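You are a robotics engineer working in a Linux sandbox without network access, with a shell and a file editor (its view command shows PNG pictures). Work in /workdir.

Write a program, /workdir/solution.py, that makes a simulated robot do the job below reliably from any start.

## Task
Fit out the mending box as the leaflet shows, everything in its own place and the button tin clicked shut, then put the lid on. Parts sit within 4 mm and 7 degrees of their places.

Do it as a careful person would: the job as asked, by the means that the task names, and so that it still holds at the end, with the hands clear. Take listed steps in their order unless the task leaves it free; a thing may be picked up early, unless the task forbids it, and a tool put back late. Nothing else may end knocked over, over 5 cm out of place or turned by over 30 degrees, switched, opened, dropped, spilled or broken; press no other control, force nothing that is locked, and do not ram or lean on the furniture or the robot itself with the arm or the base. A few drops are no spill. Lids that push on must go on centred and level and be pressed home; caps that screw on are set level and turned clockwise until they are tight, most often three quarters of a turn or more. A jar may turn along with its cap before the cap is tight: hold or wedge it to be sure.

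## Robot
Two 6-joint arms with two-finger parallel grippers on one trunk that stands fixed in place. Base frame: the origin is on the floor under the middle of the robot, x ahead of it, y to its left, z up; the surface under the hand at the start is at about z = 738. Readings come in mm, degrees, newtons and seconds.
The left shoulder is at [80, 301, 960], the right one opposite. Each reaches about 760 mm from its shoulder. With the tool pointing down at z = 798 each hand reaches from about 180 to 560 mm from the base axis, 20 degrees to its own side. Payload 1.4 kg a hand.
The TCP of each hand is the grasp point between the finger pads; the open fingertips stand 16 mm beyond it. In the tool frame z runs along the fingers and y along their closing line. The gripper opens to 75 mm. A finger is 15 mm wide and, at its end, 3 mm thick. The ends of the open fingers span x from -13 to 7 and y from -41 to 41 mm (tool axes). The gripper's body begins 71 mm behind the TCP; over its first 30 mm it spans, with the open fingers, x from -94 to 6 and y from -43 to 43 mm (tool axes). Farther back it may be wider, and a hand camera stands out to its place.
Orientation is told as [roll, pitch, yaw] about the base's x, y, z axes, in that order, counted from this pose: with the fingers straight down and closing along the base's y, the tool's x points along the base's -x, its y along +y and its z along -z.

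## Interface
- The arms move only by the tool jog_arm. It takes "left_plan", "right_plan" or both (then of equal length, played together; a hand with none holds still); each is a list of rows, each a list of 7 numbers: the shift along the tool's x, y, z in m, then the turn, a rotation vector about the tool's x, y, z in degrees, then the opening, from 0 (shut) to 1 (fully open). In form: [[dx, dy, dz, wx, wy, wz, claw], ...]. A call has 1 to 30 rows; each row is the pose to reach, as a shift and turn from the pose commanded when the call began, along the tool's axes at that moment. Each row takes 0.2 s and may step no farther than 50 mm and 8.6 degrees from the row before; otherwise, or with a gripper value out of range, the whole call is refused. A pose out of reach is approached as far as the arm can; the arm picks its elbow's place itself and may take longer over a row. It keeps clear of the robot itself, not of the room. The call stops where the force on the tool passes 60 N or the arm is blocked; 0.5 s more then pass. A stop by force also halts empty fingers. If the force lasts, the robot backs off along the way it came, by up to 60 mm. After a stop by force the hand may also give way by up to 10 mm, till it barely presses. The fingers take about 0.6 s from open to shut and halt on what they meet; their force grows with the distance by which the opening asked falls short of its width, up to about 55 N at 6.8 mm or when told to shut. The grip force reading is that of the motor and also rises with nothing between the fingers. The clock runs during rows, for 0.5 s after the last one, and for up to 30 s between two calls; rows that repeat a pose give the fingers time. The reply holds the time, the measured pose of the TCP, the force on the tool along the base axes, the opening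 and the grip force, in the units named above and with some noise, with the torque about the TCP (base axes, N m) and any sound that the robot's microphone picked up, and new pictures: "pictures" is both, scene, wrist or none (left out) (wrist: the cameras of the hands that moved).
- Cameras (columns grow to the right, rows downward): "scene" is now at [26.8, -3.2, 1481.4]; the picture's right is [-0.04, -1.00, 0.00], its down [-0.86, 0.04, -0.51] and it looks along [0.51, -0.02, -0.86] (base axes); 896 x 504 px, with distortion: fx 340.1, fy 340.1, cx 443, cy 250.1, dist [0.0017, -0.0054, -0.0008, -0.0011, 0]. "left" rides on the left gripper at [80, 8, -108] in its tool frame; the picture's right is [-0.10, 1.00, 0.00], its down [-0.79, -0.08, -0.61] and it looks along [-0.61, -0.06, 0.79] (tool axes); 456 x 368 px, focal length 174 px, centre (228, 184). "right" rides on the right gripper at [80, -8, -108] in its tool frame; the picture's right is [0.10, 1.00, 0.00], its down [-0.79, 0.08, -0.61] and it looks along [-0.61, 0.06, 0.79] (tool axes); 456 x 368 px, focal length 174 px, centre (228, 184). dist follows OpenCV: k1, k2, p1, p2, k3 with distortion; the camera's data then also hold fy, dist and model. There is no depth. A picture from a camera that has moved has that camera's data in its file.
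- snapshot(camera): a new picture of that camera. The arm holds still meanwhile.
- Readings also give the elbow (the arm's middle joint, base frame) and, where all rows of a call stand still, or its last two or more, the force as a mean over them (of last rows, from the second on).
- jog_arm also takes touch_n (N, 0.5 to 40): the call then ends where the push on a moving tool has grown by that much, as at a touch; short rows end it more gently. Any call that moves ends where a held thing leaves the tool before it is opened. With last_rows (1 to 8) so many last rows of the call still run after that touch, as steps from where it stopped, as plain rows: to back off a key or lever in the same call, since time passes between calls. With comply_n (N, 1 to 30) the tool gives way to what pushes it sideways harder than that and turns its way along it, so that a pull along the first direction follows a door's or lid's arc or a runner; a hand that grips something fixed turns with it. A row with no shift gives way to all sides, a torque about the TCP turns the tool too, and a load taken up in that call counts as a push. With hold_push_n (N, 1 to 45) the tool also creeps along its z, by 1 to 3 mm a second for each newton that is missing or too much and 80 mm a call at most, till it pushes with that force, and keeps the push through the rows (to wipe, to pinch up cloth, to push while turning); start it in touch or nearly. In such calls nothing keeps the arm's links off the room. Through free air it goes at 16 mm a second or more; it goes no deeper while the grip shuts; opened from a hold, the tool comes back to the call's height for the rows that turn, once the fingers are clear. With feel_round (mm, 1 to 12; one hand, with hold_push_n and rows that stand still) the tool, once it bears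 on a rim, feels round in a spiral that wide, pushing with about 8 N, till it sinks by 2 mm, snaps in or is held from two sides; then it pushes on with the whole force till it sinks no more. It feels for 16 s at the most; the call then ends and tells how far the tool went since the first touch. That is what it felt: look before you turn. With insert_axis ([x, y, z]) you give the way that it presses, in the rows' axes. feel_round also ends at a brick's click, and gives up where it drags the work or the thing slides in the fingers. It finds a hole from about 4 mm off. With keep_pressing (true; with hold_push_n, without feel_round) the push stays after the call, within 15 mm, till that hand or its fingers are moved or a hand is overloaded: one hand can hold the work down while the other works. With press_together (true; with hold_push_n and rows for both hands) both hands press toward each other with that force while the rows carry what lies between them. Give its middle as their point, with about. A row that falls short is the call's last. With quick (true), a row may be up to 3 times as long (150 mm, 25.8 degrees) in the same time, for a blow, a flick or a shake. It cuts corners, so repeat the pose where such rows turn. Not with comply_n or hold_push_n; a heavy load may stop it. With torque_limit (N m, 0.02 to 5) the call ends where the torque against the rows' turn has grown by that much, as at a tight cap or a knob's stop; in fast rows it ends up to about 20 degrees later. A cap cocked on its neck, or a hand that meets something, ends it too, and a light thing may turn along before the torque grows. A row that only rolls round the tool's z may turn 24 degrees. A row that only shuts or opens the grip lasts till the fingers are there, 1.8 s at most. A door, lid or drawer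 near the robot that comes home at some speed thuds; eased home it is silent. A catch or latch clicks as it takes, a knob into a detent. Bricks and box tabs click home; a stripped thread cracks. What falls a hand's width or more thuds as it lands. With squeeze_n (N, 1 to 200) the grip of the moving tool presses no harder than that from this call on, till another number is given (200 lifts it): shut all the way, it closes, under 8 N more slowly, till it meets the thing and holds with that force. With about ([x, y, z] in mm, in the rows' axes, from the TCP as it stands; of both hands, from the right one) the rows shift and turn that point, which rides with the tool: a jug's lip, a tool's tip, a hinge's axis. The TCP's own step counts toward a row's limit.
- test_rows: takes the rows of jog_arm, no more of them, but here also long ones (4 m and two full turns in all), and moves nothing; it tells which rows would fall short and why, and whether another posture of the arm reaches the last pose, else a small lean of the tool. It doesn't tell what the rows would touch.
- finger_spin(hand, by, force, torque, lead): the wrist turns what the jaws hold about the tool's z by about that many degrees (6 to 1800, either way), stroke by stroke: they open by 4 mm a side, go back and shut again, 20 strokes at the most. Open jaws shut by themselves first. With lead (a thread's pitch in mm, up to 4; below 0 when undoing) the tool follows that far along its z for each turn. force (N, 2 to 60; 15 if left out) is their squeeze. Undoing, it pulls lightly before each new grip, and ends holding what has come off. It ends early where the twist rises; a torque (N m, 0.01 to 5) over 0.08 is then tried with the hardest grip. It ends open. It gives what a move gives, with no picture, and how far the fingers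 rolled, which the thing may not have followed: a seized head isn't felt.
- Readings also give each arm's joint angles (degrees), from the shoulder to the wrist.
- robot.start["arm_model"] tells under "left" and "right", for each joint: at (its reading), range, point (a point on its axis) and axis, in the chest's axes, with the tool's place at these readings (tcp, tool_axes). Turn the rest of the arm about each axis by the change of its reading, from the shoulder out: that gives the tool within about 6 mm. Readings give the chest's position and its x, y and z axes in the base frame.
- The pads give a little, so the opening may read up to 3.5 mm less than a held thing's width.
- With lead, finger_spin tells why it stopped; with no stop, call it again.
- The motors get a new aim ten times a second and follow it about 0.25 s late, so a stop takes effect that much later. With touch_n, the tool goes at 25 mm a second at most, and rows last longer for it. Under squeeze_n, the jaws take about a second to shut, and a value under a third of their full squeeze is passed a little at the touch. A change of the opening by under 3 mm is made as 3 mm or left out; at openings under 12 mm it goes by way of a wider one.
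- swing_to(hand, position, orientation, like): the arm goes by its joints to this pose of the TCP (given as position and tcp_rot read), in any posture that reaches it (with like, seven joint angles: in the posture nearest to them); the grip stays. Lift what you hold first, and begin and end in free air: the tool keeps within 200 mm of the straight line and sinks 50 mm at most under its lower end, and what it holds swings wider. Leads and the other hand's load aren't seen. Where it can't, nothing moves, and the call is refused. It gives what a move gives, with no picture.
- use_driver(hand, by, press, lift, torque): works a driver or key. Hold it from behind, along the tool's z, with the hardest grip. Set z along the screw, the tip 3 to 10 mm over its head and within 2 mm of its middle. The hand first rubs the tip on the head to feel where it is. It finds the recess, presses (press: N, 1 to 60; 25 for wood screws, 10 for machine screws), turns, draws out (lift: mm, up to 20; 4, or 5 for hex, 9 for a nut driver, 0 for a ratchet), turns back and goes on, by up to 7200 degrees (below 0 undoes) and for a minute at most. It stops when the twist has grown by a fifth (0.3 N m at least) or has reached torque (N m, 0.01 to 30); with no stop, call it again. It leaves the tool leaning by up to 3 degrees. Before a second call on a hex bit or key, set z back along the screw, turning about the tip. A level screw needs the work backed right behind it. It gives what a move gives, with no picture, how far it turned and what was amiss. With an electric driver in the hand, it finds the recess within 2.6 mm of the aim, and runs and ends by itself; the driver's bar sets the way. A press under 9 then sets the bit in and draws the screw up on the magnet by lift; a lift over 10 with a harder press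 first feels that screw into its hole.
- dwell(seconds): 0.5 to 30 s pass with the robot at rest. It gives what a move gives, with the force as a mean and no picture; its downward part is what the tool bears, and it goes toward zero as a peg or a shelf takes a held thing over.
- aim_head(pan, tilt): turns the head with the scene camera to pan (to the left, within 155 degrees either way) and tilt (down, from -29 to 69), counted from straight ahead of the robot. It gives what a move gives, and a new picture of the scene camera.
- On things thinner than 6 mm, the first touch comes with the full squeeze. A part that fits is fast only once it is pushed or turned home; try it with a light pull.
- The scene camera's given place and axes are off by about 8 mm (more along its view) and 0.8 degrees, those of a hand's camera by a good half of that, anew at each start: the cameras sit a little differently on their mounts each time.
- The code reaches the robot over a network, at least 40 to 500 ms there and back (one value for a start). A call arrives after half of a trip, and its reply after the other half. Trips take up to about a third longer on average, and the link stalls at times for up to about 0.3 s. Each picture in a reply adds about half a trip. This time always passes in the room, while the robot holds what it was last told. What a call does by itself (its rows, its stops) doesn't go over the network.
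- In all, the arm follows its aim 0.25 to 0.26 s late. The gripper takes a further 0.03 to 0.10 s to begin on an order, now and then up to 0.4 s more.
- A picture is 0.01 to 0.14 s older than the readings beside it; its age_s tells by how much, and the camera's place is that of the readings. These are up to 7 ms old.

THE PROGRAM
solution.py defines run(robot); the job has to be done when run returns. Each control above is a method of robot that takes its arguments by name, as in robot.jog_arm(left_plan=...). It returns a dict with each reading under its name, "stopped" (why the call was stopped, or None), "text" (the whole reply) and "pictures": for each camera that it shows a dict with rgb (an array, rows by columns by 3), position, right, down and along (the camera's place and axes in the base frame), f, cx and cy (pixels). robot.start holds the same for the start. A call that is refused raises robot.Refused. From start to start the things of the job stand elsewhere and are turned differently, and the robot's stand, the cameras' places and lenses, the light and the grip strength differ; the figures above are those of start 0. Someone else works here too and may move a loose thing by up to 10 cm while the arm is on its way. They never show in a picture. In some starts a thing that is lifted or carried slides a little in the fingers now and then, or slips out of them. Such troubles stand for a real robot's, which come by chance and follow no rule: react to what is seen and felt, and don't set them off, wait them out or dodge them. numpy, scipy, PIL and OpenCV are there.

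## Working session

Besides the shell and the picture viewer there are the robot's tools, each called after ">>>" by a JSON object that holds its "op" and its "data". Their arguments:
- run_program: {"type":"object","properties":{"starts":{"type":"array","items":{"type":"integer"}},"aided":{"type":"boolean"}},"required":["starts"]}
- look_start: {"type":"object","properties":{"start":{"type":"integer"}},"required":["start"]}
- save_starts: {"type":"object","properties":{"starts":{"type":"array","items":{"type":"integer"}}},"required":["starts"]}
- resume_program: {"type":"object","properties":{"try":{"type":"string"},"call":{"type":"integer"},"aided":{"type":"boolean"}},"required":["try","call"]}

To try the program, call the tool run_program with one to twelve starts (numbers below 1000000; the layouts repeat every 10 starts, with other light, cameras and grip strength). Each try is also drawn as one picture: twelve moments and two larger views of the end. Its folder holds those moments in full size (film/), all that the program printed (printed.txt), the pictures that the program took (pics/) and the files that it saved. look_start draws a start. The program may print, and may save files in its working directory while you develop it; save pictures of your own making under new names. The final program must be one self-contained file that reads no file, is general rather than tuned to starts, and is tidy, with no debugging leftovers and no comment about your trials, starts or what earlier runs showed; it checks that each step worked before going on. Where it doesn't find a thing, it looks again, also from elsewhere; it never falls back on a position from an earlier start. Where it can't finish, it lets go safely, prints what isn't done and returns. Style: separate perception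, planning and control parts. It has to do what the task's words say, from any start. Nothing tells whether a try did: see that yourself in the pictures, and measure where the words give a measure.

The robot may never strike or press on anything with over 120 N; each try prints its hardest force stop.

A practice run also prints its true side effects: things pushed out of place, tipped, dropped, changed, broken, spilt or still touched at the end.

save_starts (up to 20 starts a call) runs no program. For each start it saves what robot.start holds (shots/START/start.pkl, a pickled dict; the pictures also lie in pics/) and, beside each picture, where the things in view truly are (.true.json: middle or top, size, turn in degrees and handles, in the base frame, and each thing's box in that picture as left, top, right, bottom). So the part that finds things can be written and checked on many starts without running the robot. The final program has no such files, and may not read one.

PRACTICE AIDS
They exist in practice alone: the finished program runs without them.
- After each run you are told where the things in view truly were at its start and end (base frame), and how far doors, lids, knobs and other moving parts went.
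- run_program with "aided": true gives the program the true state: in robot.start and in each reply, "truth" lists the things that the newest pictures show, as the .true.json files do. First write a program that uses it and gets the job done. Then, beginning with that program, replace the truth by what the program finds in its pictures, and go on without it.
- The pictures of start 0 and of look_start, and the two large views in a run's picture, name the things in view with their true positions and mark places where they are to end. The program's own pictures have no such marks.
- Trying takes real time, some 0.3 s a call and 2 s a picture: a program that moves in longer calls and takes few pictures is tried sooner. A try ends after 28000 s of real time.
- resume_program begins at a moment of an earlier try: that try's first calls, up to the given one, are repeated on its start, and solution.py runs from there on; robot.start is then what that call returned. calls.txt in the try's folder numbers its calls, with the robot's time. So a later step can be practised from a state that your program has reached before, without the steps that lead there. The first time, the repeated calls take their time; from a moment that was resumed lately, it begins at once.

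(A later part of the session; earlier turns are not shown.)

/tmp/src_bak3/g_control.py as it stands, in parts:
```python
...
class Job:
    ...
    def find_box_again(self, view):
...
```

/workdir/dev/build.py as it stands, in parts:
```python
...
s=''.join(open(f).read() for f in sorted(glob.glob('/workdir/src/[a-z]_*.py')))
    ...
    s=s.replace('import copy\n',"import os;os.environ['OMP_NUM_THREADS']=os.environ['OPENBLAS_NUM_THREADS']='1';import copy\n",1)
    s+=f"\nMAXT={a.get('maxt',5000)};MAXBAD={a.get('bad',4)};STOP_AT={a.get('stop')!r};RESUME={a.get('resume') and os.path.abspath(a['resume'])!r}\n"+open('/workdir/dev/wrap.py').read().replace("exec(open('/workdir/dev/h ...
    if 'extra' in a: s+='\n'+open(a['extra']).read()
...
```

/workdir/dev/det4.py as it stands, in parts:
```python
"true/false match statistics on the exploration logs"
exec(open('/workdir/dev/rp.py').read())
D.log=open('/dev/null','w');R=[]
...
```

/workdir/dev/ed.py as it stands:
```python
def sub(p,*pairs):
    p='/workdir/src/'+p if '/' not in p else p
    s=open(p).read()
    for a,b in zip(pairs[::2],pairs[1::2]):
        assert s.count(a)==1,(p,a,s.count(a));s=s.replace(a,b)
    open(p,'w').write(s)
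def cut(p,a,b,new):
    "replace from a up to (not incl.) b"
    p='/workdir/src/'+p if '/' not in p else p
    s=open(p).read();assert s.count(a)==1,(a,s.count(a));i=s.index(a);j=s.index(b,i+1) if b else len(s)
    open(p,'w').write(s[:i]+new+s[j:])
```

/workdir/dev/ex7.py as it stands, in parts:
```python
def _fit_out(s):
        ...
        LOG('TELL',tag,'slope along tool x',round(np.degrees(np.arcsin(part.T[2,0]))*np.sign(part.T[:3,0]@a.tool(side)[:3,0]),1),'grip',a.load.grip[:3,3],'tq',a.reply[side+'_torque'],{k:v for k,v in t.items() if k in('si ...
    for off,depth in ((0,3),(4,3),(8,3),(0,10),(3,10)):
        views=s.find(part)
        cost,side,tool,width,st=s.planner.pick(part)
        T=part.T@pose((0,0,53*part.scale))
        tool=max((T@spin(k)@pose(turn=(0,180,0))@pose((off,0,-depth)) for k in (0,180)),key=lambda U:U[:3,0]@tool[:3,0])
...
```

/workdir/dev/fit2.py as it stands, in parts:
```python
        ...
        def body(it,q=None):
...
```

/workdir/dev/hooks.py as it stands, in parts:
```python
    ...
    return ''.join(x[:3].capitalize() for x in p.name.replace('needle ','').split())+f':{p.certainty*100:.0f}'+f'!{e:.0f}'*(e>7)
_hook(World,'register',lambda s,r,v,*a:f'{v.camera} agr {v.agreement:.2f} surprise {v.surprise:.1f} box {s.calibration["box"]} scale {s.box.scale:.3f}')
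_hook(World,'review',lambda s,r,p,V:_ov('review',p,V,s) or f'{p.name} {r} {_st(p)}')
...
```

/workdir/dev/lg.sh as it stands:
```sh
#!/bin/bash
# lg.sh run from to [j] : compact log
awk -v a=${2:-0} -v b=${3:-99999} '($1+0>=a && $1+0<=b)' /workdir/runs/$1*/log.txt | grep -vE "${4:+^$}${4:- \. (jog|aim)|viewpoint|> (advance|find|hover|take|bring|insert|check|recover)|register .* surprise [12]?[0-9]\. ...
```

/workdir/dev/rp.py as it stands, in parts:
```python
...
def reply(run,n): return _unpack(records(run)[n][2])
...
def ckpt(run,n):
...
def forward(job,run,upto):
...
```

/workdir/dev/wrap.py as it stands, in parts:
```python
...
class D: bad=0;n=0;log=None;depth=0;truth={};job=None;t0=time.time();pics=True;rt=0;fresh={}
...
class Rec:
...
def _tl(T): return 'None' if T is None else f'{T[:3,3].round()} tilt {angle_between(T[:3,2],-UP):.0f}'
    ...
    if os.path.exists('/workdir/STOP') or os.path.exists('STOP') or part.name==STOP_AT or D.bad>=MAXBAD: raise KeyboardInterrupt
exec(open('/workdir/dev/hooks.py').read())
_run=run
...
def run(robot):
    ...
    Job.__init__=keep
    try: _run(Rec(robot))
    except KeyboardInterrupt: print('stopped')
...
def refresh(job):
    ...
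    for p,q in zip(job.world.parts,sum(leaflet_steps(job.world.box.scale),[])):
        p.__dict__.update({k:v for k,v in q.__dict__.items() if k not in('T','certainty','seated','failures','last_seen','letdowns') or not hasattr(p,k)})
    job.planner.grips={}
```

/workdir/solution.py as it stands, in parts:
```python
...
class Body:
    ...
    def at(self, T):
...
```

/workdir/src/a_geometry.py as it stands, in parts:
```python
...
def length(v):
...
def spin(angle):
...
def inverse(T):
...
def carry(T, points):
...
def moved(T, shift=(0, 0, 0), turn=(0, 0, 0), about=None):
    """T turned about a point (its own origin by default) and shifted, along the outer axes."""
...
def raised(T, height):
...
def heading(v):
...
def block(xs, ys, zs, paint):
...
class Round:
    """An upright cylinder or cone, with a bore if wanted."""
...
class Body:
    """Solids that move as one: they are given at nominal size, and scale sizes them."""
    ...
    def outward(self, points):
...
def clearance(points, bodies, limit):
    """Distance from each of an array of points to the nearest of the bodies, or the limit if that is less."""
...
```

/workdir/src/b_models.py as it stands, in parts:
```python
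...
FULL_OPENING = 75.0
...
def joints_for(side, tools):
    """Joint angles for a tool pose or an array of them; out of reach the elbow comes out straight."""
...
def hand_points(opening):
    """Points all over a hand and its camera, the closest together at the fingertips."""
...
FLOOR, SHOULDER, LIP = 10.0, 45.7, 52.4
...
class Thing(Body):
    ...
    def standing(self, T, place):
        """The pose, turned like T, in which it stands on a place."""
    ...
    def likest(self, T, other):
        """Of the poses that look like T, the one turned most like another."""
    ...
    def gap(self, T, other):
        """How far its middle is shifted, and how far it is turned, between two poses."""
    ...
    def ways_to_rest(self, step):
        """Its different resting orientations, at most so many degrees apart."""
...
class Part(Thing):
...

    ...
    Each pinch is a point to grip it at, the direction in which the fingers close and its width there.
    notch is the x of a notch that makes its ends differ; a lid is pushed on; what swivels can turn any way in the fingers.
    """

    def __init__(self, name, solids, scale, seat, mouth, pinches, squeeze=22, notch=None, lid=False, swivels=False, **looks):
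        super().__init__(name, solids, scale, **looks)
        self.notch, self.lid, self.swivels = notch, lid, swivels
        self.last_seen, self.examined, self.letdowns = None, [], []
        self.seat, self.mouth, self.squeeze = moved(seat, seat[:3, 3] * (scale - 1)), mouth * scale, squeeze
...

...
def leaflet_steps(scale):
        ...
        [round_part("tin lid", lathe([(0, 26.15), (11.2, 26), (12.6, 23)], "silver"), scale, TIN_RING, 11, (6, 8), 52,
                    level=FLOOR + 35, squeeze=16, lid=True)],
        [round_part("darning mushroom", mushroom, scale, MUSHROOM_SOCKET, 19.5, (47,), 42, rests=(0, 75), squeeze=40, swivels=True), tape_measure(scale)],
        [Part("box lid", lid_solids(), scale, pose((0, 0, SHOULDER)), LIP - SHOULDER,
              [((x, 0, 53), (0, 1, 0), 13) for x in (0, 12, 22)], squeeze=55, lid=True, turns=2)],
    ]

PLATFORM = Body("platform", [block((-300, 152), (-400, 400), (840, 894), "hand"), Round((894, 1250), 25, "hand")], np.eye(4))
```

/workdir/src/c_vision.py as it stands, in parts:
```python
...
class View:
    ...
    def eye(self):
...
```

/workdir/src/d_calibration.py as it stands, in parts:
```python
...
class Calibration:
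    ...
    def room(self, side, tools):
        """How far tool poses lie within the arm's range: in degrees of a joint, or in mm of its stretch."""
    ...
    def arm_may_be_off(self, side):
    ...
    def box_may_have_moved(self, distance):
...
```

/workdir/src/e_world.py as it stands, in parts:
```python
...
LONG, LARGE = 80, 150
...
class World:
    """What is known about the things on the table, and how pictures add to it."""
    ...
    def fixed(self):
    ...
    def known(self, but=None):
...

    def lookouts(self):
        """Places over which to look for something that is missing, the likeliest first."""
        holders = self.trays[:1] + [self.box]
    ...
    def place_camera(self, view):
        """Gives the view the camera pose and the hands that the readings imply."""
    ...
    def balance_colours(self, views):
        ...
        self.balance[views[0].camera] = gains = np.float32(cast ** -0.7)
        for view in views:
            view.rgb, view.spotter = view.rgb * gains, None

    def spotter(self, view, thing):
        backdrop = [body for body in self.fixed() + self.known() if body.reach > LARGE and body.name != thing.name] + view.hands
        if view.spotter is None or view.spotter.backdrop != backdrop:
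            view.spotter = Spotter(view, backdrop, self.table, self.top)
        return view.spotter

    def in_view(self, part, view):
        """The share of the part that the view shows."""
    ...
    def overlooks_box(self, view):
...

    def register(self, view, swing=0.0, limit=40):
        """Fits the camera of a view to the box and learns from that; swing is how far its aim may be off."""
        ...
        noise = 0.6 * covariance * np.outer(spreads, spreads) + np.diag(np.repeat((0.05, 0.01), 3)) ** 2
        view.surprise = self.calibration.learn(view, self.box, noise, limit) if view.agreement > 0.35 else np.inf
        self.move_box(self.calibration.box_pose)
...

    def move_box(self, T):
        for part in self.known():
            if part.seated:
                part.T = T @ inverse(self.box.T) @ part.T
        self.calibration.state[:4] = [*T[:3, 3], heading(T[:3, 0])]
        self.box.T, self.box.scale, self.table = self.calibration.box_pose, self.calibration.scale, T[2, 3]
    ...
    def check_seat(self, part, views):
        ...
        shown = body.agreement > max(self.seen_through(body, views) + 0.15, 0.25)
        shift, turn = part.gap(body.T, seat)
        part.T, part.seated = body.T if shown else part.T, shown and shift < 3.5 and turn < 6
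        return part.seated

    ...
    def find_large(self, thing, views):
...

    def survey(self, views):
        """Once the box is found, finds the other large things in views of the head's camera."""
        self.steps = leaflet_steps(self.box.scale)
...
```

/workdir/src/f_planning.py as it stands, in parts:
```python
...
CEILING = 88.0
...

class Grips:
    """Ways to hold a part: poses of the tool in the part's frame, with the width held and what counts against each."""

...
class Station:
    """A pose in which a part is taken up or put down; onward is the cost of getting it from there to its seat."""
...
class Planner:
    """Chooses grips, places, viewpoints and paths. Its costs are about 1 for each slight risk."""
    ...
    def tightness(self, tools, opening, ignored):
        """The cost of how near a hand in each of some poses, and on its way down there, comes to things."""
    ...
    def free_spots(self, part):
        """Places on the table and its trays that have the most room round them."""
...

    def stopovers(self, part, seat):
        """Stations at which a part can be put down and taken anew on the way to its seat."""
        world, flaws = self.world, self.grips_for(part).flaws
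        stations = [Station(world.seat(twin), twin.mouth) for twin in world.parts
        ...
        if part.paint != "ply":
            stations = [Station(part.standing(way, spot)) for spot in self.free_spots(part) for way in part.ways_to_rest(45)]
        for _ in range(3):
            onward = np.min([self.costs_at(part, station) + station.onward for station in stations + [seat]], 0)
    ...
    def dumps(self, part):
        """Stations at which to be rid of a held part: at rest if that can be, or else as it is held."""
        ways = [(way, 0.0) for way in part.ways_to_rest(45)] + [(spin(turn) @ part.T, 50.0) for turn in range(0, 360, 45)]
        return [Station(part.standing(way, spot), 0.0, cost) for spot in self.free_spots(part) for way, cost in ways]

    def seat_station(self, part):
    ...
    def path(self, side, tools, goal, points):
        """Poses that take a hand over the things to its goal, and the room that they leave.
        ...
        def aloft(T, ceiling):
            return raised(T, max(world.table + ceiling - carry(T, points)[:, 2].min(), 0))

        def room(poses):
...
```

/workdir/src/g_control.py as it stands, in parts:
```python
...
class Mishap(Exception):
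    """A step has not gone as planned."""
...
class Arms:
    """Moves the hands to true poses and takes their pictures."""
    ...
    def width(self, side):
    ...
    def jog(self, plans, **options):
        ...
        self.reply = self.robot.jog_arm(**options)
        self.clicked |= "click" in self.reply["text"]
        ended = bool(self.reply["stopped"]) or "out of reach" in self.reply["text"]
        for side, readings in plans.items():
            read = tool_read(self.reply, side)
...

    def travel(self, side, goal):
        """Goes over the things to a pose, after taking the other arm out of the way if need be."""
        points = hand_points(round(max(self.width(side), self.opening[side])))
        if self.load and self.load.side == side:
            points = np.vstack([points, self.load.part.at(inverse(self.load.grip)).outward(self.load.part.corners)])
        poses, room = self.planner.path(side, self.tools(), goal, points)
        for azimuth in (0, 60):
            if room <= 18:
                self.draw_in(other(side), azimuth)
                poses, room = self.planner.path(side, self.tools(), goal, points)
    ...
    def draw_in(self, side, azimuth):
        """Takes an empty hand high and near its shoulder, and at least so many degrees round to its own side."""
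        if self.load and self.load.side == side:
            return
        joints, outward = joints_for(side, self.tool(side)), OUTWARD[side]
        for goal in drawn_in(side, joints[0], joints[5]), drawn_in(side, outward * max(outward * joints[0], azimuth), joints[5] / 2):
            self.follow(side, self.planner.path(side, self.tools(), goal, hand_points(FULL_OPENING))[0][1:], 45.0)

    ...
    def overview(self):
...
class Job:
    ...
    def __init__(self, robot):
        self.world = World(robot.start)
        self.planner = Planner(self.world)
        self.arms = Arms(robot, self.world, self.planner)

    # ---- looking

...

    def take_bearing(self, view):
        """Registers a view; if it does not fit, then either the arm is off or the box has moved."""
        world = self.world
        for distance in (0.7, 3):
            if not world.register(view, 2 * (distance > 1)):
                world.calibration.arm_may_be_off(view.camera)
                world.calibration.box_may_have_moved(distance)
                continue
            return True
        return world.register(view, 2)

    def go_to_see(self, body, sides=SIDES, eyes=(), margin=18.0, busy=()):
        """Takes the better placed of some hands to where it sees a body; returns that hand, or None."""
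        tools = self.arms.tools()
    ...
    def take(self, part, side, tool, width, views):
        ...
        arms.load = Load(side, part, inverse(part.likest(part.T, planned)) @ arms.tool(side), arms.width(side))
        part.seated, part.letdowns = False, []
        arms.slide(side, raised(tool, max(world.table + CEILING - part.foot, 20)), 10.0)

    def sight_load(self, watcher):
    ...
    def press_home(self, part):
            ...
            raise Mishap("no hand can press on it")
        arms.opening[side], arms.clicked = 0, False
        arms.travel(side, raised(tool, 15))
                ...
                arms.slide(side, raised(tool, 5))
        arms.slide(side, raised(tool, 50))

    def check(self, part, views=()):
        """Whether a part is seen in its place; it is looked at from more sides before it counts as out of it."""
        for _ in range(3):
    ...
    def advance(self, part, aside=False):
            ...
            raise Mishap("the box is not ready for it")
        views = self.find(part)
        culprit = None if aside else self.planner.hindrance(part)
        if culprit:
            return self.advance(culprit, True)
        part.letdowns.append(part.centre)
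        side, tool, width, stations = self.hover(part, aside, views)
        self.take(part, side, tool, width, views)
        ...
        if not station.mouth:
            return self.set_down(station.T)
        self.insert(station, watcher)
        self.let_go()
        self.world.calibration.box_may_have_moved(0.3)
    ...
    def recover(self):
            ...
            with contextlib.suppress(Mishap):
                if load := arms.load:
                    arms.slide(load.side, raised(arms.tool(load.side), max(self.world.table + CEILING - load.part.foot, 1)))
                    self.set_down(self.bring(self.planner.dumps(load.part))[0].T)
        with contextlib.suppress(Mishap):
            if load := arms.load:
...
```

```bash
cd /workdir && sed -i 's/53\*part.scale/57*part.scale/; s/(0,10),(3,10))/(0,8),(3,8))/' dev/ex7.py && python - <<'E'
import sys;sys.path.insert(0,'dev')
from ed import *
sub('b_models.py','((x, 0, 53), (0, 1, 0), 13)','((x, 0, 57), (0, 1, 0), 13.4)')
sub('/workdir/dev/wrap.py',"    try: _run(Rec(robot))","    Job.finish=(lambda f:lambda s:(f(s) if sum(not p.seated for p in s.world.parts)<8 else None))(Job.finish)\n    try: _run(Rec(robot))")
E
python dev/build.py resume=runs/007_start3/ck47.pkl extra=dev/ex7.py
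```

```text
2459 lines
```

>>> {"op": "resume_program", "data": {"try": "007_start3", "call": 47, "aided": true}}

```text
start 3: the program ran to its end; ended at 395 s after 110 calls; force stops 0; side effects: none; picture: runs/019_start3/film.png
truly, at the start (base frame, mm): mending box middle [407.0, 14.0, 772.0], turned -109.0 degrees; long divider middle [347.0, -236.0, 770.0], turned -16.0 degrees; short divider middle [319.0, -171.0, 770.0], turned -16.0 degrees; short divider middle [398.0, -222.0, 770.0], turned -16.0 degrees; mending box lid middle [315.0, -347.0, 781.0], turned -16.0 degrees; white thread reel middle [489.0, 215.0, 775.0], turned -105.0 degrees; yellow thread reel middle [439.0, 221.0, 775.0], turned -150.0 degrees; red thread reel middle [688.0, 293.0, 769.0], turned 36.0 degrees; green thread reel middle [524.0, 346.0, 775.0], turned -105.0 degrees; blue thread reel middle [591.0, 238.0, 775.0], turned 166.0 degrees; black thread reel middle [788.0, 337.0, 769.0], turned 4.0 degrees; gold thimble middle [382.0, 233.0, 758.0], turned 164.0 degrees; silver thimble middle [428.0, 469.0, 760.0], turned 7.0 degrees; green needle case middle [427.0, 325.0, 781.0], turned 15.0 degrees; purple needle case middle [490.0, 456.0, 781.0], turned -76.0 degrees; pin cushion middle [541.0, 411.0, 776.0], turned -105.0 degrees
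truly, at the end (base frame, mm): mending box middle [407.0, 14.0, 772.0], turned -109.0 degrees; long divider middle [347.0, -237.0, 770.0], turned -16.0 degrees; short divider middle [319.0, -171.0, 770.0], turned -16.0 degrees; short divider middle [398.0, -222.0, 770.0], turned -16.0 degrees; mending box lid middle [318.0, -348.0, 781.0], turned -16.0 degrees; red thread reel middle [688.0, 293.0, 769.0], turned 36.0 degrees; green thread reel middle [524.0, 346.0, 775.0], turned -105.0 degrees; blue thread reel middle [591.0, 238.0, 775.0], turned 166.0 degrees; black thread reel middle [788.0, 337.0, 769.0], turned 4.0 degrees; gold thimble middle [382.0, 233.0, 758.0], turned 164.0 degrees; pin cushion middle [541.0, 411.0, 776.0], turned -105.0 degrees; tape measure middle [362.0, 344.0, 774.0], turned -59.0 degrees; button tin lid middle [393.0, 451.0, 755.0], turned -105.0 degrees; divider tray middle [328.0, -302.0, 751.0], turned -106.0 degrees; mending box leaflet middle [704.0, -67.0, 880.0], turned -109.0 degrees; notions tray middle [477.0, 327.0, 761.0], turned -105.0 degrees
stopped
```

```bash
cd /workdir && grep -E "TELL|MISHAP|Error" runs/019*/log.txt | cut -c1-260
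```

```text
  59   187s  TELL 0 3 [ 0.3  0.4 60.5] [ 1. -0.  0.]
  60   188s  TELL lifted slope along tool x -7.2 grip [-1.5  0.4 61.5] tq [0.0, -0.07, 0.01] {'centre': [327.0, -348.0, 858.0], 'size': [293.0, 192.0, 66.0]}
  62   198s  TELL later slope along tool x -7.2 grip [-1.5  0.4 61.6] tq [0.02, -0.05, 0.04] {'centre': [327.0, -348.0, 858.0], 'size': [293.0, 192.0, 66.0]}
  64   200s  TELL turned 8 slope along tool x -0.3 grip [-1.8  0.4 61.4] tq [-0.03, -0.04, 0.01] {'centre': [328.0, -349.0, 855.0], 'size': [293.0, 192.0, 66.0]}
  66   203s  TELL turned -8 slope along tool x -14.1 grip [-1.3  0.3 61.6] tq [0.0, -0.08, 0.03] {'centre': [325.0, -349.0, 859.0], 'size': [293.0, 192.0, 66.0]}
  68   205s  TELL turned 0 slope along tool x -7.3 grip [-1.5  0.4 61.6] tq [-0.02, -0.04, 0.03] {'centre': [327.0, -348.0, 858.0], 'size': [293.0, 192.0, 66.0]}
  82   238s  TELL 4 3 [ 5.1  0.5 61.7] [ 1. -0.  0.]
  83   239s  TELL lifted slope along tool x -10.4 grip [ 3.9  0.4 63.7] tq [0.06, 0.01, 0.04] {'centre': [326.0, -347.0, 859.0], 'size': [293.0, 192.0, 66.0]}
  85   249s  TELL later slope along tool x -10.4 grip [ 4.1  0.4 63.7] tq [0.01, -0.03, 0.04] {'centre': [326.0, -347.0, 859.0], 'size': [293.0, 192.0, 66.0]}
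  87   252s  TELL turned 8 slope along tool x -3.7 grip [ 3.8  0.4 63.7] tq [-0.02, 0.02, 0.01] {'centre': [328.0, -348.0, 855.0], 'size': [293.0, 192.0, 66.0]}
  89   254s  TELL turned -8 slope along tool x -17.1 grip [ 4.2  0.4 63.7] tq [0.03, 0.06, 0.03] {'centre': [323.0, -348.0, 862.0], 'size': [293.0, 192.0, 66.0]}
  91   257s  TELL turned 0 slope along tool x -10.3 grip [ 4.1  0.4 63.7] tq [0.01, 0.03, 0.05] {'centre': [326.0, -346.0, 859.0], 'size': [293.0, 192.0, 66.0]}
 103   282s  TELL 8 3 [10.1  0.6 66. ] [ 1. -0.  0.]
 104   282s  TELL lifted slope along tool x -10.7 grip [ 8.6  0.4 67.6] tq [0.05, 0.04, 0.03] {'centre': [326.0, -347.0, 860.0], 'size': [293.0, 192.0, 66.0]}
 106   292s  TELL later slope along tool x -10.7 grip [ 8.9  0.4 67.6] tq [0.04, 0.02, 0.03] {'centre': [326.0, -347.0, 860.0], 'size': [293.0, 192.0, 66.0]}
 108   295s  TELL turned 8 slope along tool x -4.2 grip [ 8.4  0.4 67.5] tq [0.01, 0.03, 0.02] {'centre': [328.0, -347.0, 856.0], 'size': [293.0, 192.0, 66.0]}
 110   297s  TELL turned -8 slope along tool x -17.3 grip [ 8.8  0.3 67.6] tq [0.06, 0.07, 0.03] {'centre': [323.0, -348.0, 865.0], 'size': [293.0, 192.0, 66.0]}
 112   300s  TELL turned 0 slope along tool x -10.7 grip [ 8.9  0.3 67.7] tq [0.04, 0.08, 0.03] {'centre': [326.0, -347.0, 861.0], 'size': [293.0, 192.0, 66.0]}
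 124   323s  TELL 0 8 [ 1.9  0.7 69.1] [ 1. -0.  0.]
 125   324s  TELL lifted slope along tool x -8.7 grip [ 0.8  0.5 70.5] tq [0.0, -0.01, 0.02] {'centre': [327.0, -348.0, 860.0], 'size': [293.0, 192.0, 66.0]}
 127   334s  TELL later slope along tool x -8.7 grip [ 0.8  0.4 70.5] tq [0.04, -0.03, 0.0] {'centre': [327.0, -348.0, 860.0], 'size': [293.0, 192.0, 66.0]}
 129   337s  TELL turned 8 slope along tool x -2.2 grip [ 0.6  0.5 70.4] tq [0.0, -0.01, 0.01] {'centre': [328.0, -349.0, 858.0], 'size': [293.0, 192.0, 66.0]}
 131   339s  TELL turned -8 slope along tool x -15.5 grip [ 1.   0.4 70.4] tq [0.01, -0.01, 0.05] {'centre': [324.0, -350.0, 863.0], 'size': [293.0, 192.0, 66.0]}
 133   342s  TELL turned 0 slope along tool x -8.8 grip [ 0.8  0.4 70.5] tq [0.03, 0.02, 0.02] {'centre': [327.0, -348.0, 860.0], 'size': [293.0, 192.0, 66.0]}
 145   367s  TELL 3 8 [ 5.5  0.7 70.3] [ 1. -0.  0.]
 146   368s  TELL lifted slope along tool x -6.0 grip [ 1.9  0.4 70.8] tq [-0.01, -0.01, 0.03] {'centre': [328.0, -348.0, 860.0], 'size': [293.0, 192.0, 66.0]}
 148   378s  TELL later slope along tool x -6.0 grip [ 2.   0.4 70.8] tq [0.05, -0.06, 0.0] {'centre': [328.0, -348.0, 860.0], 'size': [293.0, 192.0, 66.0]}
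 150   381s  TELL turned 8 slope along tool x 0.9 grip [ 1.9  0.4 70.8] tq [-0.02, -0.05, -0.01] {'centre': [328.0, -349.0, 858.0], 'size': [293.0, 192.0, 66.0]}
 152   383s  TELL turned -8 slope along tool x -12.8 grip [ 2.3  0.4 70.8] tq [-0.02, 0.04, -0.01] {'centre': [325.0, -349.0, 862.0], 'size': [293.0, 192.0, 66.0]}
 154   386s  TELL turned 0 slope along tool x -6.1 grip [ 2.1  0.4 70.9] tq [0.0, 0.03, -0.01] {'centre': [327.0, -348.0, 860.0], 'size': [293.0, 192.0, 66.0]}
```

```bash
cd /workdir && X="path|register|TELL" W=220 dev/lg.sh 019 56 61 j;  X="path|register|TELL" W=220 dev/lg.sh 019 144 147 j; cat > /tmp/a.py <<'E'
exec(open('/workdir/dev/rp.py').read())
for n in (57,58,59,60,64,66): o=reply('019',n);print(n,o['right_position'],o['right_tcp_rot'],o['right_joint angles'])
E
python /tmp/a.py; ls runs/019*/film | head -20
```

```text
56  jog r 1 {'pictures': 'wrist'} [317.4, -350.2, 807.7] F [0.3, 1.2, 1.3] w 35.0 
56 review box lid True [319.5 -345.9 778.6] tilt 0 cert 0.23 terr [4.5 1.1 -2.4]
57  jog r 1 {'touch_n': 5} [315.9, -350.4, 806.8] F [-0.9, 0.3, -0.7] w 35.0 
57 lower -0.3
58  jog r 1 {'squeeze_n': 55} [316.0, -350.6, 806.8] F [0.2, -0.8, 0.4] w 14.0 
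59  jog r 9 [324.0, -350.6, 885.4] F [0.6, 0.7, -10.5] w 14.0 
60  jog r 1 {'pictures': 'wrist'} [324.0, -350.6, 885.3] F [0.3, -1.5, -9.5] w 14.0 
60 in_hand box lid agr 0.79 moved(tool) [-4.1 -0.4 0.9 0.3 -5.5 0.1] off seat [-77 -362.6 36.2 3.8 -6.9 -86.4] own-only 0 [2 1.4 -1.9]
61  dwe 0 {'seconds': 8} [367.2, 2.2, 851.9] F [1.1, -0.4, -1.0] w 75.0 
144  jog r 1 {'squeeze_n': 55} [314.1, -349.1, 816.4] F [-0.1, -0.3, 1.0] w 14.0 
145  jog r 9 [321.2, -349.9, 896.1] F [0.2, 0.2, -10.2] w 14.0 
146  jog r 1 {'pictures': 'wrist'} [321.2, -349.9, 896.1] F [-0.1, 1.0, -10.2] w 14.0 
146 in_hand box lid agr 0.77 moved(tool) [-2.3 -0.4 0.1 0 -4.8 0.3] off seat [-77.1 -363.4 38.5 3.1 -5.9 -87] own-only 0 [1.5 0.5 -1.6]
147  dwe 0 {'seconds': 8} [367.3, 2.3, 851.9] F [-0.3, 1.1, -0.7] w 75.0 
57 [315.9, -350.4, 806.8] [-2.6, -2.3, -16.0] [-10.3, 18.3, 0.0, 125.4, 34.2, 92.8, 5.7]
58 [316.0, -350.6, 806.8] [-2.7, -2.3, -15.7] [-10.2, 18.3, 0.0, 125.4, 34.2, 92.9, 5.4]
59 [324.0, -350.6, 885.4] [-2.1, -4.0, -15.5] [-10.2, 9.1, 0.0, 116.2, 50.9, 92.4, 5.3]
60 [324.0, -350.6, 885.3] [-2.1, -4.0, -15.5] [-10.2, 9.1, 0.0, 116.2, 50.9, 92.4, 5.3]
64 [327.6, -352.9, 882.3] [-2.2, 2.9, -15.6] [-10.8, 16.5, 0.0, 109.0, 57.5, 92.0, 4.8]
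66 [320.6, -350.7, 887.5] [-2.1, -11.1, -15.6] [-9.9, 1.8, 0.0, 123.3, 44.0, 93.2, 5.6]
00_159s.png
01_170s.png
02_197s.png
03_210s.png
04_222s.png
05_248s.png
06_262s.png
07_291s.png
08_309s.png
09_333s.png
10_377s.png
11_395s.png
```

View /workdir/runs/019_start3/film/02_197s.png

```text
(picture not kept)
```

```bash
cd /workdir && cat > /tmp/a.py <<'E'
exec(open('/workdir/dev/rp.py').read())
D.log=open('/dev/null','w')
job=ckpt('017',625);w=job.world;p=w.parts[-1];pl=job.planner
forward(job,'017',649)
tool=job.arms.tool('right');print(tool.round(2))
seat=w.seat(p)
p.T=moved(p.likest(seat,seat),(0.9,5,32.3),(12.2,-3.7,-0.4));grip=inverse(p.T)@tool
print(grip.round(2))
for S in p.symmetries:
    T=seat@S@grip
    print(_tl(T),joints_for('right',T),w.calibration.room('right',T),pl.tightness(T[None],19,(p,)))
    pts=carry(T,hand_points(19))
    print([(b.name,round(float(clearance(pts,[b],25).min()),1)) for b in w.fixed()+w.known(p) if clearance(pts,[b],25).min()<25])
E
python /tmp/a.py
```

```text
[[ -0.3  -0.9   0.  408.3]
 [ -0.9   0.3   0.1  10.4]
 [ -0.1   0.   -1.  883.7]
 [  0.    0.    0.    1. ]]
[[ 1.   0.   0.1 -4.2]
 [ 0.  -1.   0.  -0.1]
 [ 0.1 -0.  -1.  64.4]
 [ 0.   0.   0.   1. ]]
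[412.  19. 852.] tilt 7 [ 45.6  76.4  13.8  95.8   3.1 -25.3] -8.19558624832581 [0.1]
[('green needle case', 21.1), ('purple needle case', 21.2)]
[409.  11. 852.] tilt 7 [ 37.4  35.   89.7  49.8  -3.9 146.6] -32.386514799511616 [0.1]
[('green needle case', 21.3), ('purple needle case', 21.2)]
```

```bash
cd /workdir && python - <<'E'
import sys;sys.path.insert(0,'dev')
from ed import *
sub('b_models.py','''PLATFORM = Body("platform", [block((-300, 152), (-400, 400), (840, 894), "hand"), Round((894, 1250), 25, "hand")], np.eye(4))''',
'''PLATFORM = Body("platform", [block((-300, 152), (-400, 400), (840, 894), "hand"), Round((894, 1250), 25, "hand")], np.eye(4))''')
sub('f_planning.py','''class Grips:
''','''def off_platform(tool, points):
    """The tool's pose, shifted ahead as far as keeps some points of it off the edge of the robot's own platform."""
    (_, _, low), (front, side, high) = PLATFORM.bounds[0]
    xs, ys, zs = carry(tool, points).T
    nearness = np.minimum(np.interp(zs, (low - 30, low - 10, high + 15, high + 45), (0, 1, 1, 0)), (side + 45 - np.abs(ys)).clip(0) / 30)
    return moved(tool, (((front + 20 - xs).clip(0) * nearness).max(), 0, 0))


class Grips:
''',
'''            return raised(T, max(world.table + ceiling - carry(T, points)[:, 2].min(), 0))
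''','''            return off_platform(raised(T, max(world.table + ceiling - carry(T, points)[:, 2].min(), 0)), points)
''',
'''    def stopovers(self, part, seat):
        """Stations at which a part can be put down and taken anew on the way to its seat."""
''','''    def resting_places(self, part):
        """Poses in which a part can be put down; a large one only has room where it came from."""
        if part.reach > LARGE:
            return [part.origin] * (part.origin is not None)
        return [part.standing(way, spot) for spot in self.free_spots(part) for way in part.ways_to_rest(45)]

    def stopovers(self, part, seat):
        """Stations at which a part can be put down and taken anew on the way to its seat."""
''',
'''            stations = [Station(part.standing(way, spot)) for spot in self.free_spots(part) for way in part.ways_to_rest(45)]
''','''            stations = [Station(T) for T in self.resting_places(part)]
''',
'''        ways = [(way, 0.0) for way in part.ways_to_rest(45)] + [(spin(turn) @ part.T, 50.0) for turn in range(0, 360, 45)]
        return [Station(part.standing(way, spot), 0.0, cost) for spot in self.free_spots(part) for way, cost in ways]
''','''        anyhow = [part.standing(spin(turn) @ part.T, spot) for spot in self.free_spots(part) for turn in range(0, 360, 45)]
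        return [Station(T, 0.0, 0.0) for T in self.resting_places(part)] + [Station(T, 0.0, 50.0) for T in anyhow]
''')
sub('b_models.py','self.last_seen, self.examined, self.letdowns = None, [], []','self.last_seen, self.origin, self.examined, self.letdowns = None, None, [], []')
sub('g_control.py','''        self.clicked |= "click" in self.reply["text"]
        ended = bool(self.reply["stopped"]) or "out of reach" in self.reply["text"]
''','''        self.clicked |= any(sound in self.reply["text"] for sound in ("click", "snap"))
        ended = bool(self.reply["stopped"]) or "out of reach" in self.reply["text"] or "hold_push_n" in options
''',
'''    def travel(self, side, goal):
        """Goes over the things to a pose, after taking the other arm out of the way if need be."""
        points = hand_points(round(max(self.width(side), self.opening[side])))
        if self.load and self.load.side == side:
            points = np.vstack([points, self.load.part.at(inverse(self.load.grip)).outward(self.load.part.corners)])
''','''    def points(self, side):
        """Points on a hand and on what it holds, in the tool's frame."""
        points = hand_points(round(max(self.width(side), self.opening[side])))
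        if self.load and self.load.side == side:
            points = np.vstack([points, self.load.part.at(inverse(self.load.grip)).outward(self.load.part.corners)])
        return points

    def lift_load(self):
        """Raises the held part above all things, and round the platform's edge."""
        side, height = self.load.side, max(self.world.table + CEILING - self.load.part.foot, 10)
        self.follow(side, [off_platform(raised(self.tool(side), rise), self.points(side)) for rise in np.arange(9, height + 9, 9)])

    def travel(self, side, goal):
        """Goes over the things to a pose, after taking the other arm out of the way if need be."""
        points = self.points(side)
''',
'''        part.seated, part.letdowns = False, []
        arms.slide(side, raised(tool, max(world.table + CEILING - part.foot, 20)), 10.0)
''','''        part.seated, part.origin, part.letdowns = False, part.T, []
        arms.lift_load()
''',
'''                if load := arms.load:
                    arms.slide(load.side, raised(arms.tool(load.side), max(self.world.table + CEILING - load.part.foot, 1)))
                    self.set_down(self.bring(self.planner.dumps(load.part))[0].T)
''','''                if arms.load:
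                    arms.lift_load()
                    self.set_down(self.bring(self.planner.dumps(arms.load.part))[0].T)
''')
E
grep -n "hold_push" runs/017_start3/log.txt | cut -c1-420; sed -n 170,200p src/c_vision.py
```

```text
58: 560  1363s     . jog l 12 {'hold_push_n': 15, 'insert_axis': [0.0, -0.0, 1.0]} [357.0, 28.9, 819.2] F [1.0, 0.9, 15.5] w 0.0 
59: 561  1366s     . jog l 12 {'hold_push_n': 1, 'insert_axis': [0.0, -0.0, 1.0]} [357.7, 28.6, 821.7] F [-0.5, 0.8, 0.4] w 0.0 
63: 564  1371s     . jog l 12 {'hold_push_n': 30, 'insert_axis': [0.0, -0.0, 1.0]} [354.7, 30.0, 814.1] F [1.5, 1.9, 29.3] w 0.0 heard: snap
64: 565  1374s     . jog l 12 {'hold_push_n': 1, 'insert_axis': [0.0, -0.0, 1.0]} [358.3, 28.6, 820.4] F [-0.8, 0.9, 0.6] w 0.0 
68: 568  1379s     . jog l 12 {'hold_push_n': 45, 'insert_axis': [0.0, -0.0, 1.0]} [353.4, 31.2, 809.2] F [5.6, 3.1, 45.6] w 0.0 
69: 569  1382s     . jog l 12 {'hold_push_n': 1, 'insert_axis': [0.0, -0.0, 1.0]} [358.8, 29.2, 820.3] F [0.9, -0.2, 0.8] w 0.0 


def search(arrange, trials, sight):
    """Of many trial values for arrange, the one whose edges fall best on those of the picture."""
    arrange(np.zeros(trials.shape[1]))
    outline = Outline(*sight)
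    view, body = outline.view, outline.body
    if len(outline) < 6:
        return np.zeros(trials.shape[1])
    some = np.linspace(0, len(outline) - 1, min(len(outline), 400)).astype(int)
    drift = []
    for e in np.eye(trials.shape[1]):
        arrange(1e-3 * e)
        drift.append((view.project(body.outward(outline.points[some])) - outline.pixels[some]) / 1e-3)
    smooth = cv2.GaussianBlur(view.rgb, (0, 0), 1.2)
    slopes = [cv2.Sobel(smooth, -1, *order, scale=1 / 8) for order in ((1, 0), (0, 1))]
    strength = np.sqrt((slopes[0] ** 2 + slopes[1] ** 2).sum(2, keepdims=True) + 60)
    expected = unit(outline.steps[some, 5:8].sum(1))
    scores = []
    for batch in np.array_split(trials, 1 + len(trials) // 1000):
        pixels = outline.pixels[some] + np.tensordot(batch, drift, 1)
        scores.append(sum(np.einsum("tnc,nc->t", view.sample(pixels, slopes[k] / strength) * view.shows(pixels)[..., None],
                                    expected * outline.normals[some, k, None]) for k in (0, 1)))
    best = trials[np.concatenate(scores).argmax()]
    arrange(best)
    return best


def grid(*ranges):
    """All combinations of steps within each (reach, step) to either side of zero."""
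    axes = [np.arange(-int(reach / step), int(reach / step) + 1) * step for reach, step in ranges]
```

```bash
cd /workdir && python - <<'E'
import sys;sys.path.insert(0,'dev')
from ed import *
sub('g_control.py','''            if room <= 18:
                self.draw_in''','''            if room <= 18 and not (self.load and self.load.side != side):
                self.draw_in''',
'''        """Takes an empty hand high and near its shoulder, and at least so many degrees round to its own side."""
        if self.load and self.load.side == side:
            return
''','''        """Takes a hand high and near its shoulder, and at least so many degrees round to its own side."""
''',
'goal, hand_points(FULL_OPENING))[0][1:], 45.0)','goal, self.points(side))[0][1:], 45.0)',
'''        self.world = World(robot.start)
        self.planner = Planner(self.world)
        self.arms = Arms(robot, self.world, self.planner)
''','''        self.world = World(robot.start)
        self.planner = Planner(self.world)
        self.arms = Arms(robot, self.world, self.planner)
        self.misfits = 0
''')
cut('g_control.py','''        for view in views:
            if world.overlooks_box(view):''','    def go_to_see','''        for view in views:
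            if world.overlooks_box(view):
                self.misfits = 0 if world.take_bearing(view) else self.misfits + 1
        if self.misfits >= 3:
            self.misfits = 0
            world.find_box_again(self.arms.overview())
            raise Mishap("the box was not where it had been")
        return [world.place_camera(view) for view in views]

''')
sub('e_world.py','''    def register(self, view, swing=0.0, limit=40):''','''    def register(self, view, swing=0.0, limit=40, least=0.35):''',
'if view.agreement > 0.35 else np.inf','if view.agreement > least else np.inf',
'''    def move_box(self, T):
''','''    def take_bearing(self, view):
        """Registers a view; if it does not fit, then either the arm is off or the box has moved."""
        covariance = self.calibration.covariance.copy()
        for distance, swing, least in ((0, 0, 0.35), (0.7, 0, 0.35), (3, 2, 0.4), (15, 7, 0.5)):
            self.calibration.box_may_have_moved(distance)
            if self.register(view, swing, least=least):
                return True
            self.calibration.arm_may_be_off(view.camera)
        self.calibration.covariance = covariance
        return False

    def move_box(self, T):
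''',
'''    def survey(self, views):
''','''    def find_box_again(self, views):
        """Looks whether the box has been moved farther than the hands' cameras can follow."""
        self.calibration.box_may_have_moved(3)
        if not any([self.register(view, 1, least=0.5) for view in views]):
            box = self.find_large(self.box, views)
            if box and box.agreement > 0.35:
                self.calibration.box_may_have_moved(10)
                self.move_box(max((box.T, box.T @ spin(180)), key=lambda T: T[:3, 0] @ self.box.T[:3, 0]))
                for view in views:
                    self.register(view, 2)

    def survey(self, views):
''',
'''        self.calibration.state[:4] = [*T[:3, 3], heading(T[:3, 0])]''','''        self.calibration.state[:4] = [*T[:3, 3], heading(T[:3, 0])]''',
'''        shift, turn = part.gap(body.T, seat)
        part.T, part.seated = body.T if shown else part.T, shown and shift < 3.5 and turn < 6
''','''        part.T, part.seated = body.T if shown else part.T, shown and self.at_seat(body)
''',
'''    def lookouts(self):
''','''    def at_seat(self, part):
        """Whether a part's pose is that of its seat, as nearly as it can be seen."""
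        home = part.at(self.seat(part))
        return length((part.centre - home.centre) / (3.5, 3.5, 5)) < 1 and part.gap(part.T, home.T)[1] < min(6, 400 / part.reach)

    def lookouts(self):
''')
sub('e_world.py','''                self.move_box(max((box.T, box.T @ spin(180)), key=lambda T: T[:3, 0] @ self.box.T[:3, 0]))
''','''                T = max((box.T, box.T @ spin(180)), key=lambda T: T[:3, 0] @ self.box.T[:3, 0])
                self.move_box(raised(T, self.table - T[2, 3]))
''')
cut('g_control.py','''        arms.opening[side], arms.clicked = 0, False''','''        arms.slide(side, raised(tool, 50))''','''        arms.opening[side] = 0
        arms.travel(side, raised(tool, 15))
        for force in (30, 45):
            if not arms.clicked:
                arms.lower(side, raised(tool, -8), 4)
                arms.jog({side: [arms.commanded[side]] * 15}, hold_push_n=force, insert_axis=(-tool[2, :3]).tolist())
                arms.jog({side: [arms.commanded[side]] * 10}, hold_push_n=1, insert_axis=(-tool[2, :3]).tolist())
                arms.slide(side, raised(tool, 5))
''')
sub('g_control.py','''        arms.slide(side, raised(tool, 50))
''','''        arms.slide(side, raised(tool, 50))
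        if part.clicks and not arms.clicked:
            raise Mishap("it did not click")
''',
'''        part.seated, part.origin, part.letdowns = False, part.T, []''','''        part.seated, part.origin, part.letdowns, arms.clicked = False, part.T, [], False''',
'''        views = self.find(part)
        culprit''','''        views = self.find(part)
        if self.world.at_seat(part) and not part.clicks:
            part.seated = True
            return
        culprit''',
'''            return self.advance(culprit, True)
''','''            self.advance(culprit, True)
            return
''',
'''            return self.set_down(station.T)
''','''            self.set_down(station.T)
            return
''')
sub('b_models.py','''    notch is the x of a notch that makes its ends differ; a lid is pushed on; what swivels can turn any way in the fingers.
''','''    notch is the x of a notch that makes its ends differ. A lid is pushed on, and may have to click.
    What swivels can turn any way in the fingers.
''','notch=None, lid=False, swivels=False, **looks','notch=None, lid=False, clicks=False, swivels=False, **looks',
'self.notch, self.lid, self.swivels = notch, lid, swivels','self.notch, self.lid, self.clicks, self.swivels = notch, lid, clicks, swivels',
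'level=FLOOR + 35, squeeze=16, lid=True)','level=FLOOR + 37, squeeze=16, lid=True, clicks=True)')
sub('/workdir/dev/hooks.py',"lambda s,r,v,*a:f'{v.camera} agr","lambda s,r,v,*a,**k:f'{v.camera} agr")
sub('/workdir/dev/wrap.py',"'last_seen','letdowns')","'last_seen','letdowns','origin')")
E
grep -h "check_seat tin lid\|check_seat button tin\|check_seat pin\|check_seat darn" runs/01[4-7]*/log.txt | sed -E 's/ +/ /g' | cut -c1-170; python dev/build.py bad=6 maxt=4000; free -m
```

```text
 500 1228s check_seat pin cushion False off [-0.8 0.2 1.1 -0.7 0.2 0. ] [389.6 119. 779.5] tilt 1 cert 0.18 terr [ 1.6 1. -1.5] [0.6s]
 502 1234s check_seat pin cushion False off [ 1.3 1.3 -0.4 0.4 -2.1 0. ] [390.7 119.5 778. ] tilt 2 cert 0.13 terr [ 2.7 1.5 -3. ] [0.4s]
 506 1246s check_seat pin cushion True off [-0.9 0.6 2.2 1.5 1.6 -0. ] [390.2 118.2 780.6] tilt 2 cert 0.13 terr [ 2.2 0.2 -0.4] [0.4s]
 530 1299s check_seat button tin True off [ 0.3 1. 1. 0. -0.7 -0. ] [360.6 33.5 775.6] tilt 1 cert -0.10 terr [-147.4 -245.5 3.6](old) [0.6s]
 570 1386s check_seat tin lid True off [-1.2 -1.2 2.4 -3.2 -0.5 -0. ] [359.4 32.1 795.4] tilt 3 cert -0.16 [0.6s]
 813 1845s check_seat darning mushroom True off [-1.5 1.6 0.3 1.9 2.6 0. ] [368.5 -67.1 784.2] tilt 3 cert 0.10 terr [ -81.5 -432.1 3.2](old) [0.6s]
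 819 1862s check_seat button tin False None [0.1s]
 824 1880s check_seat button tin False None [0.3s]
 828 1894s check_seat button tin False None [0.3s]
 572 1386s check_seat tin lid True off [ 0.3 -0.3 1.5 -1.8 -3. 0. ] [360.1 32.1 794.8] tilt 3 cert 0.57 [0.2s]
 597 1440s check_seat darning mushroom True off [ 0.8 0.2 0.8 -0.4 -1. 0. ] [370.5 -67.2 784.1] tilt 1 cert 0.52 terr [ -79.5 -432.2 3.1](old) [0.2s]
 634 1534s check_seat pin cushion True off [-0.3 0.7 3.3 0.1 0.3 -0. ] [390.1 119.2 781.9] tilt 0 cert 0.13 terr [2.1 1.2 0.9] [0.1s]
 634 1534s check_seat tin lid True off [ 0.5 -0.5 3.4 -2.1 0.3 0. ] [360.9 32. 796.7] tilt 2 cert 0.57 [0.2s]
 634 1534s check_seat darning mushroom True off [ 0.8 0.6 2.2 -1. 0.3 0. ] [370.8 -66.3 785.5] tilt 1 cert 0.52 terr [ -79.2 -431.3 4.5](old) [0.1s]
2485 lines
               total        used        free      shared  buff/cache   available
Mem:            3984         361        3538          13         307        3622
Swap:              0           0           0
```

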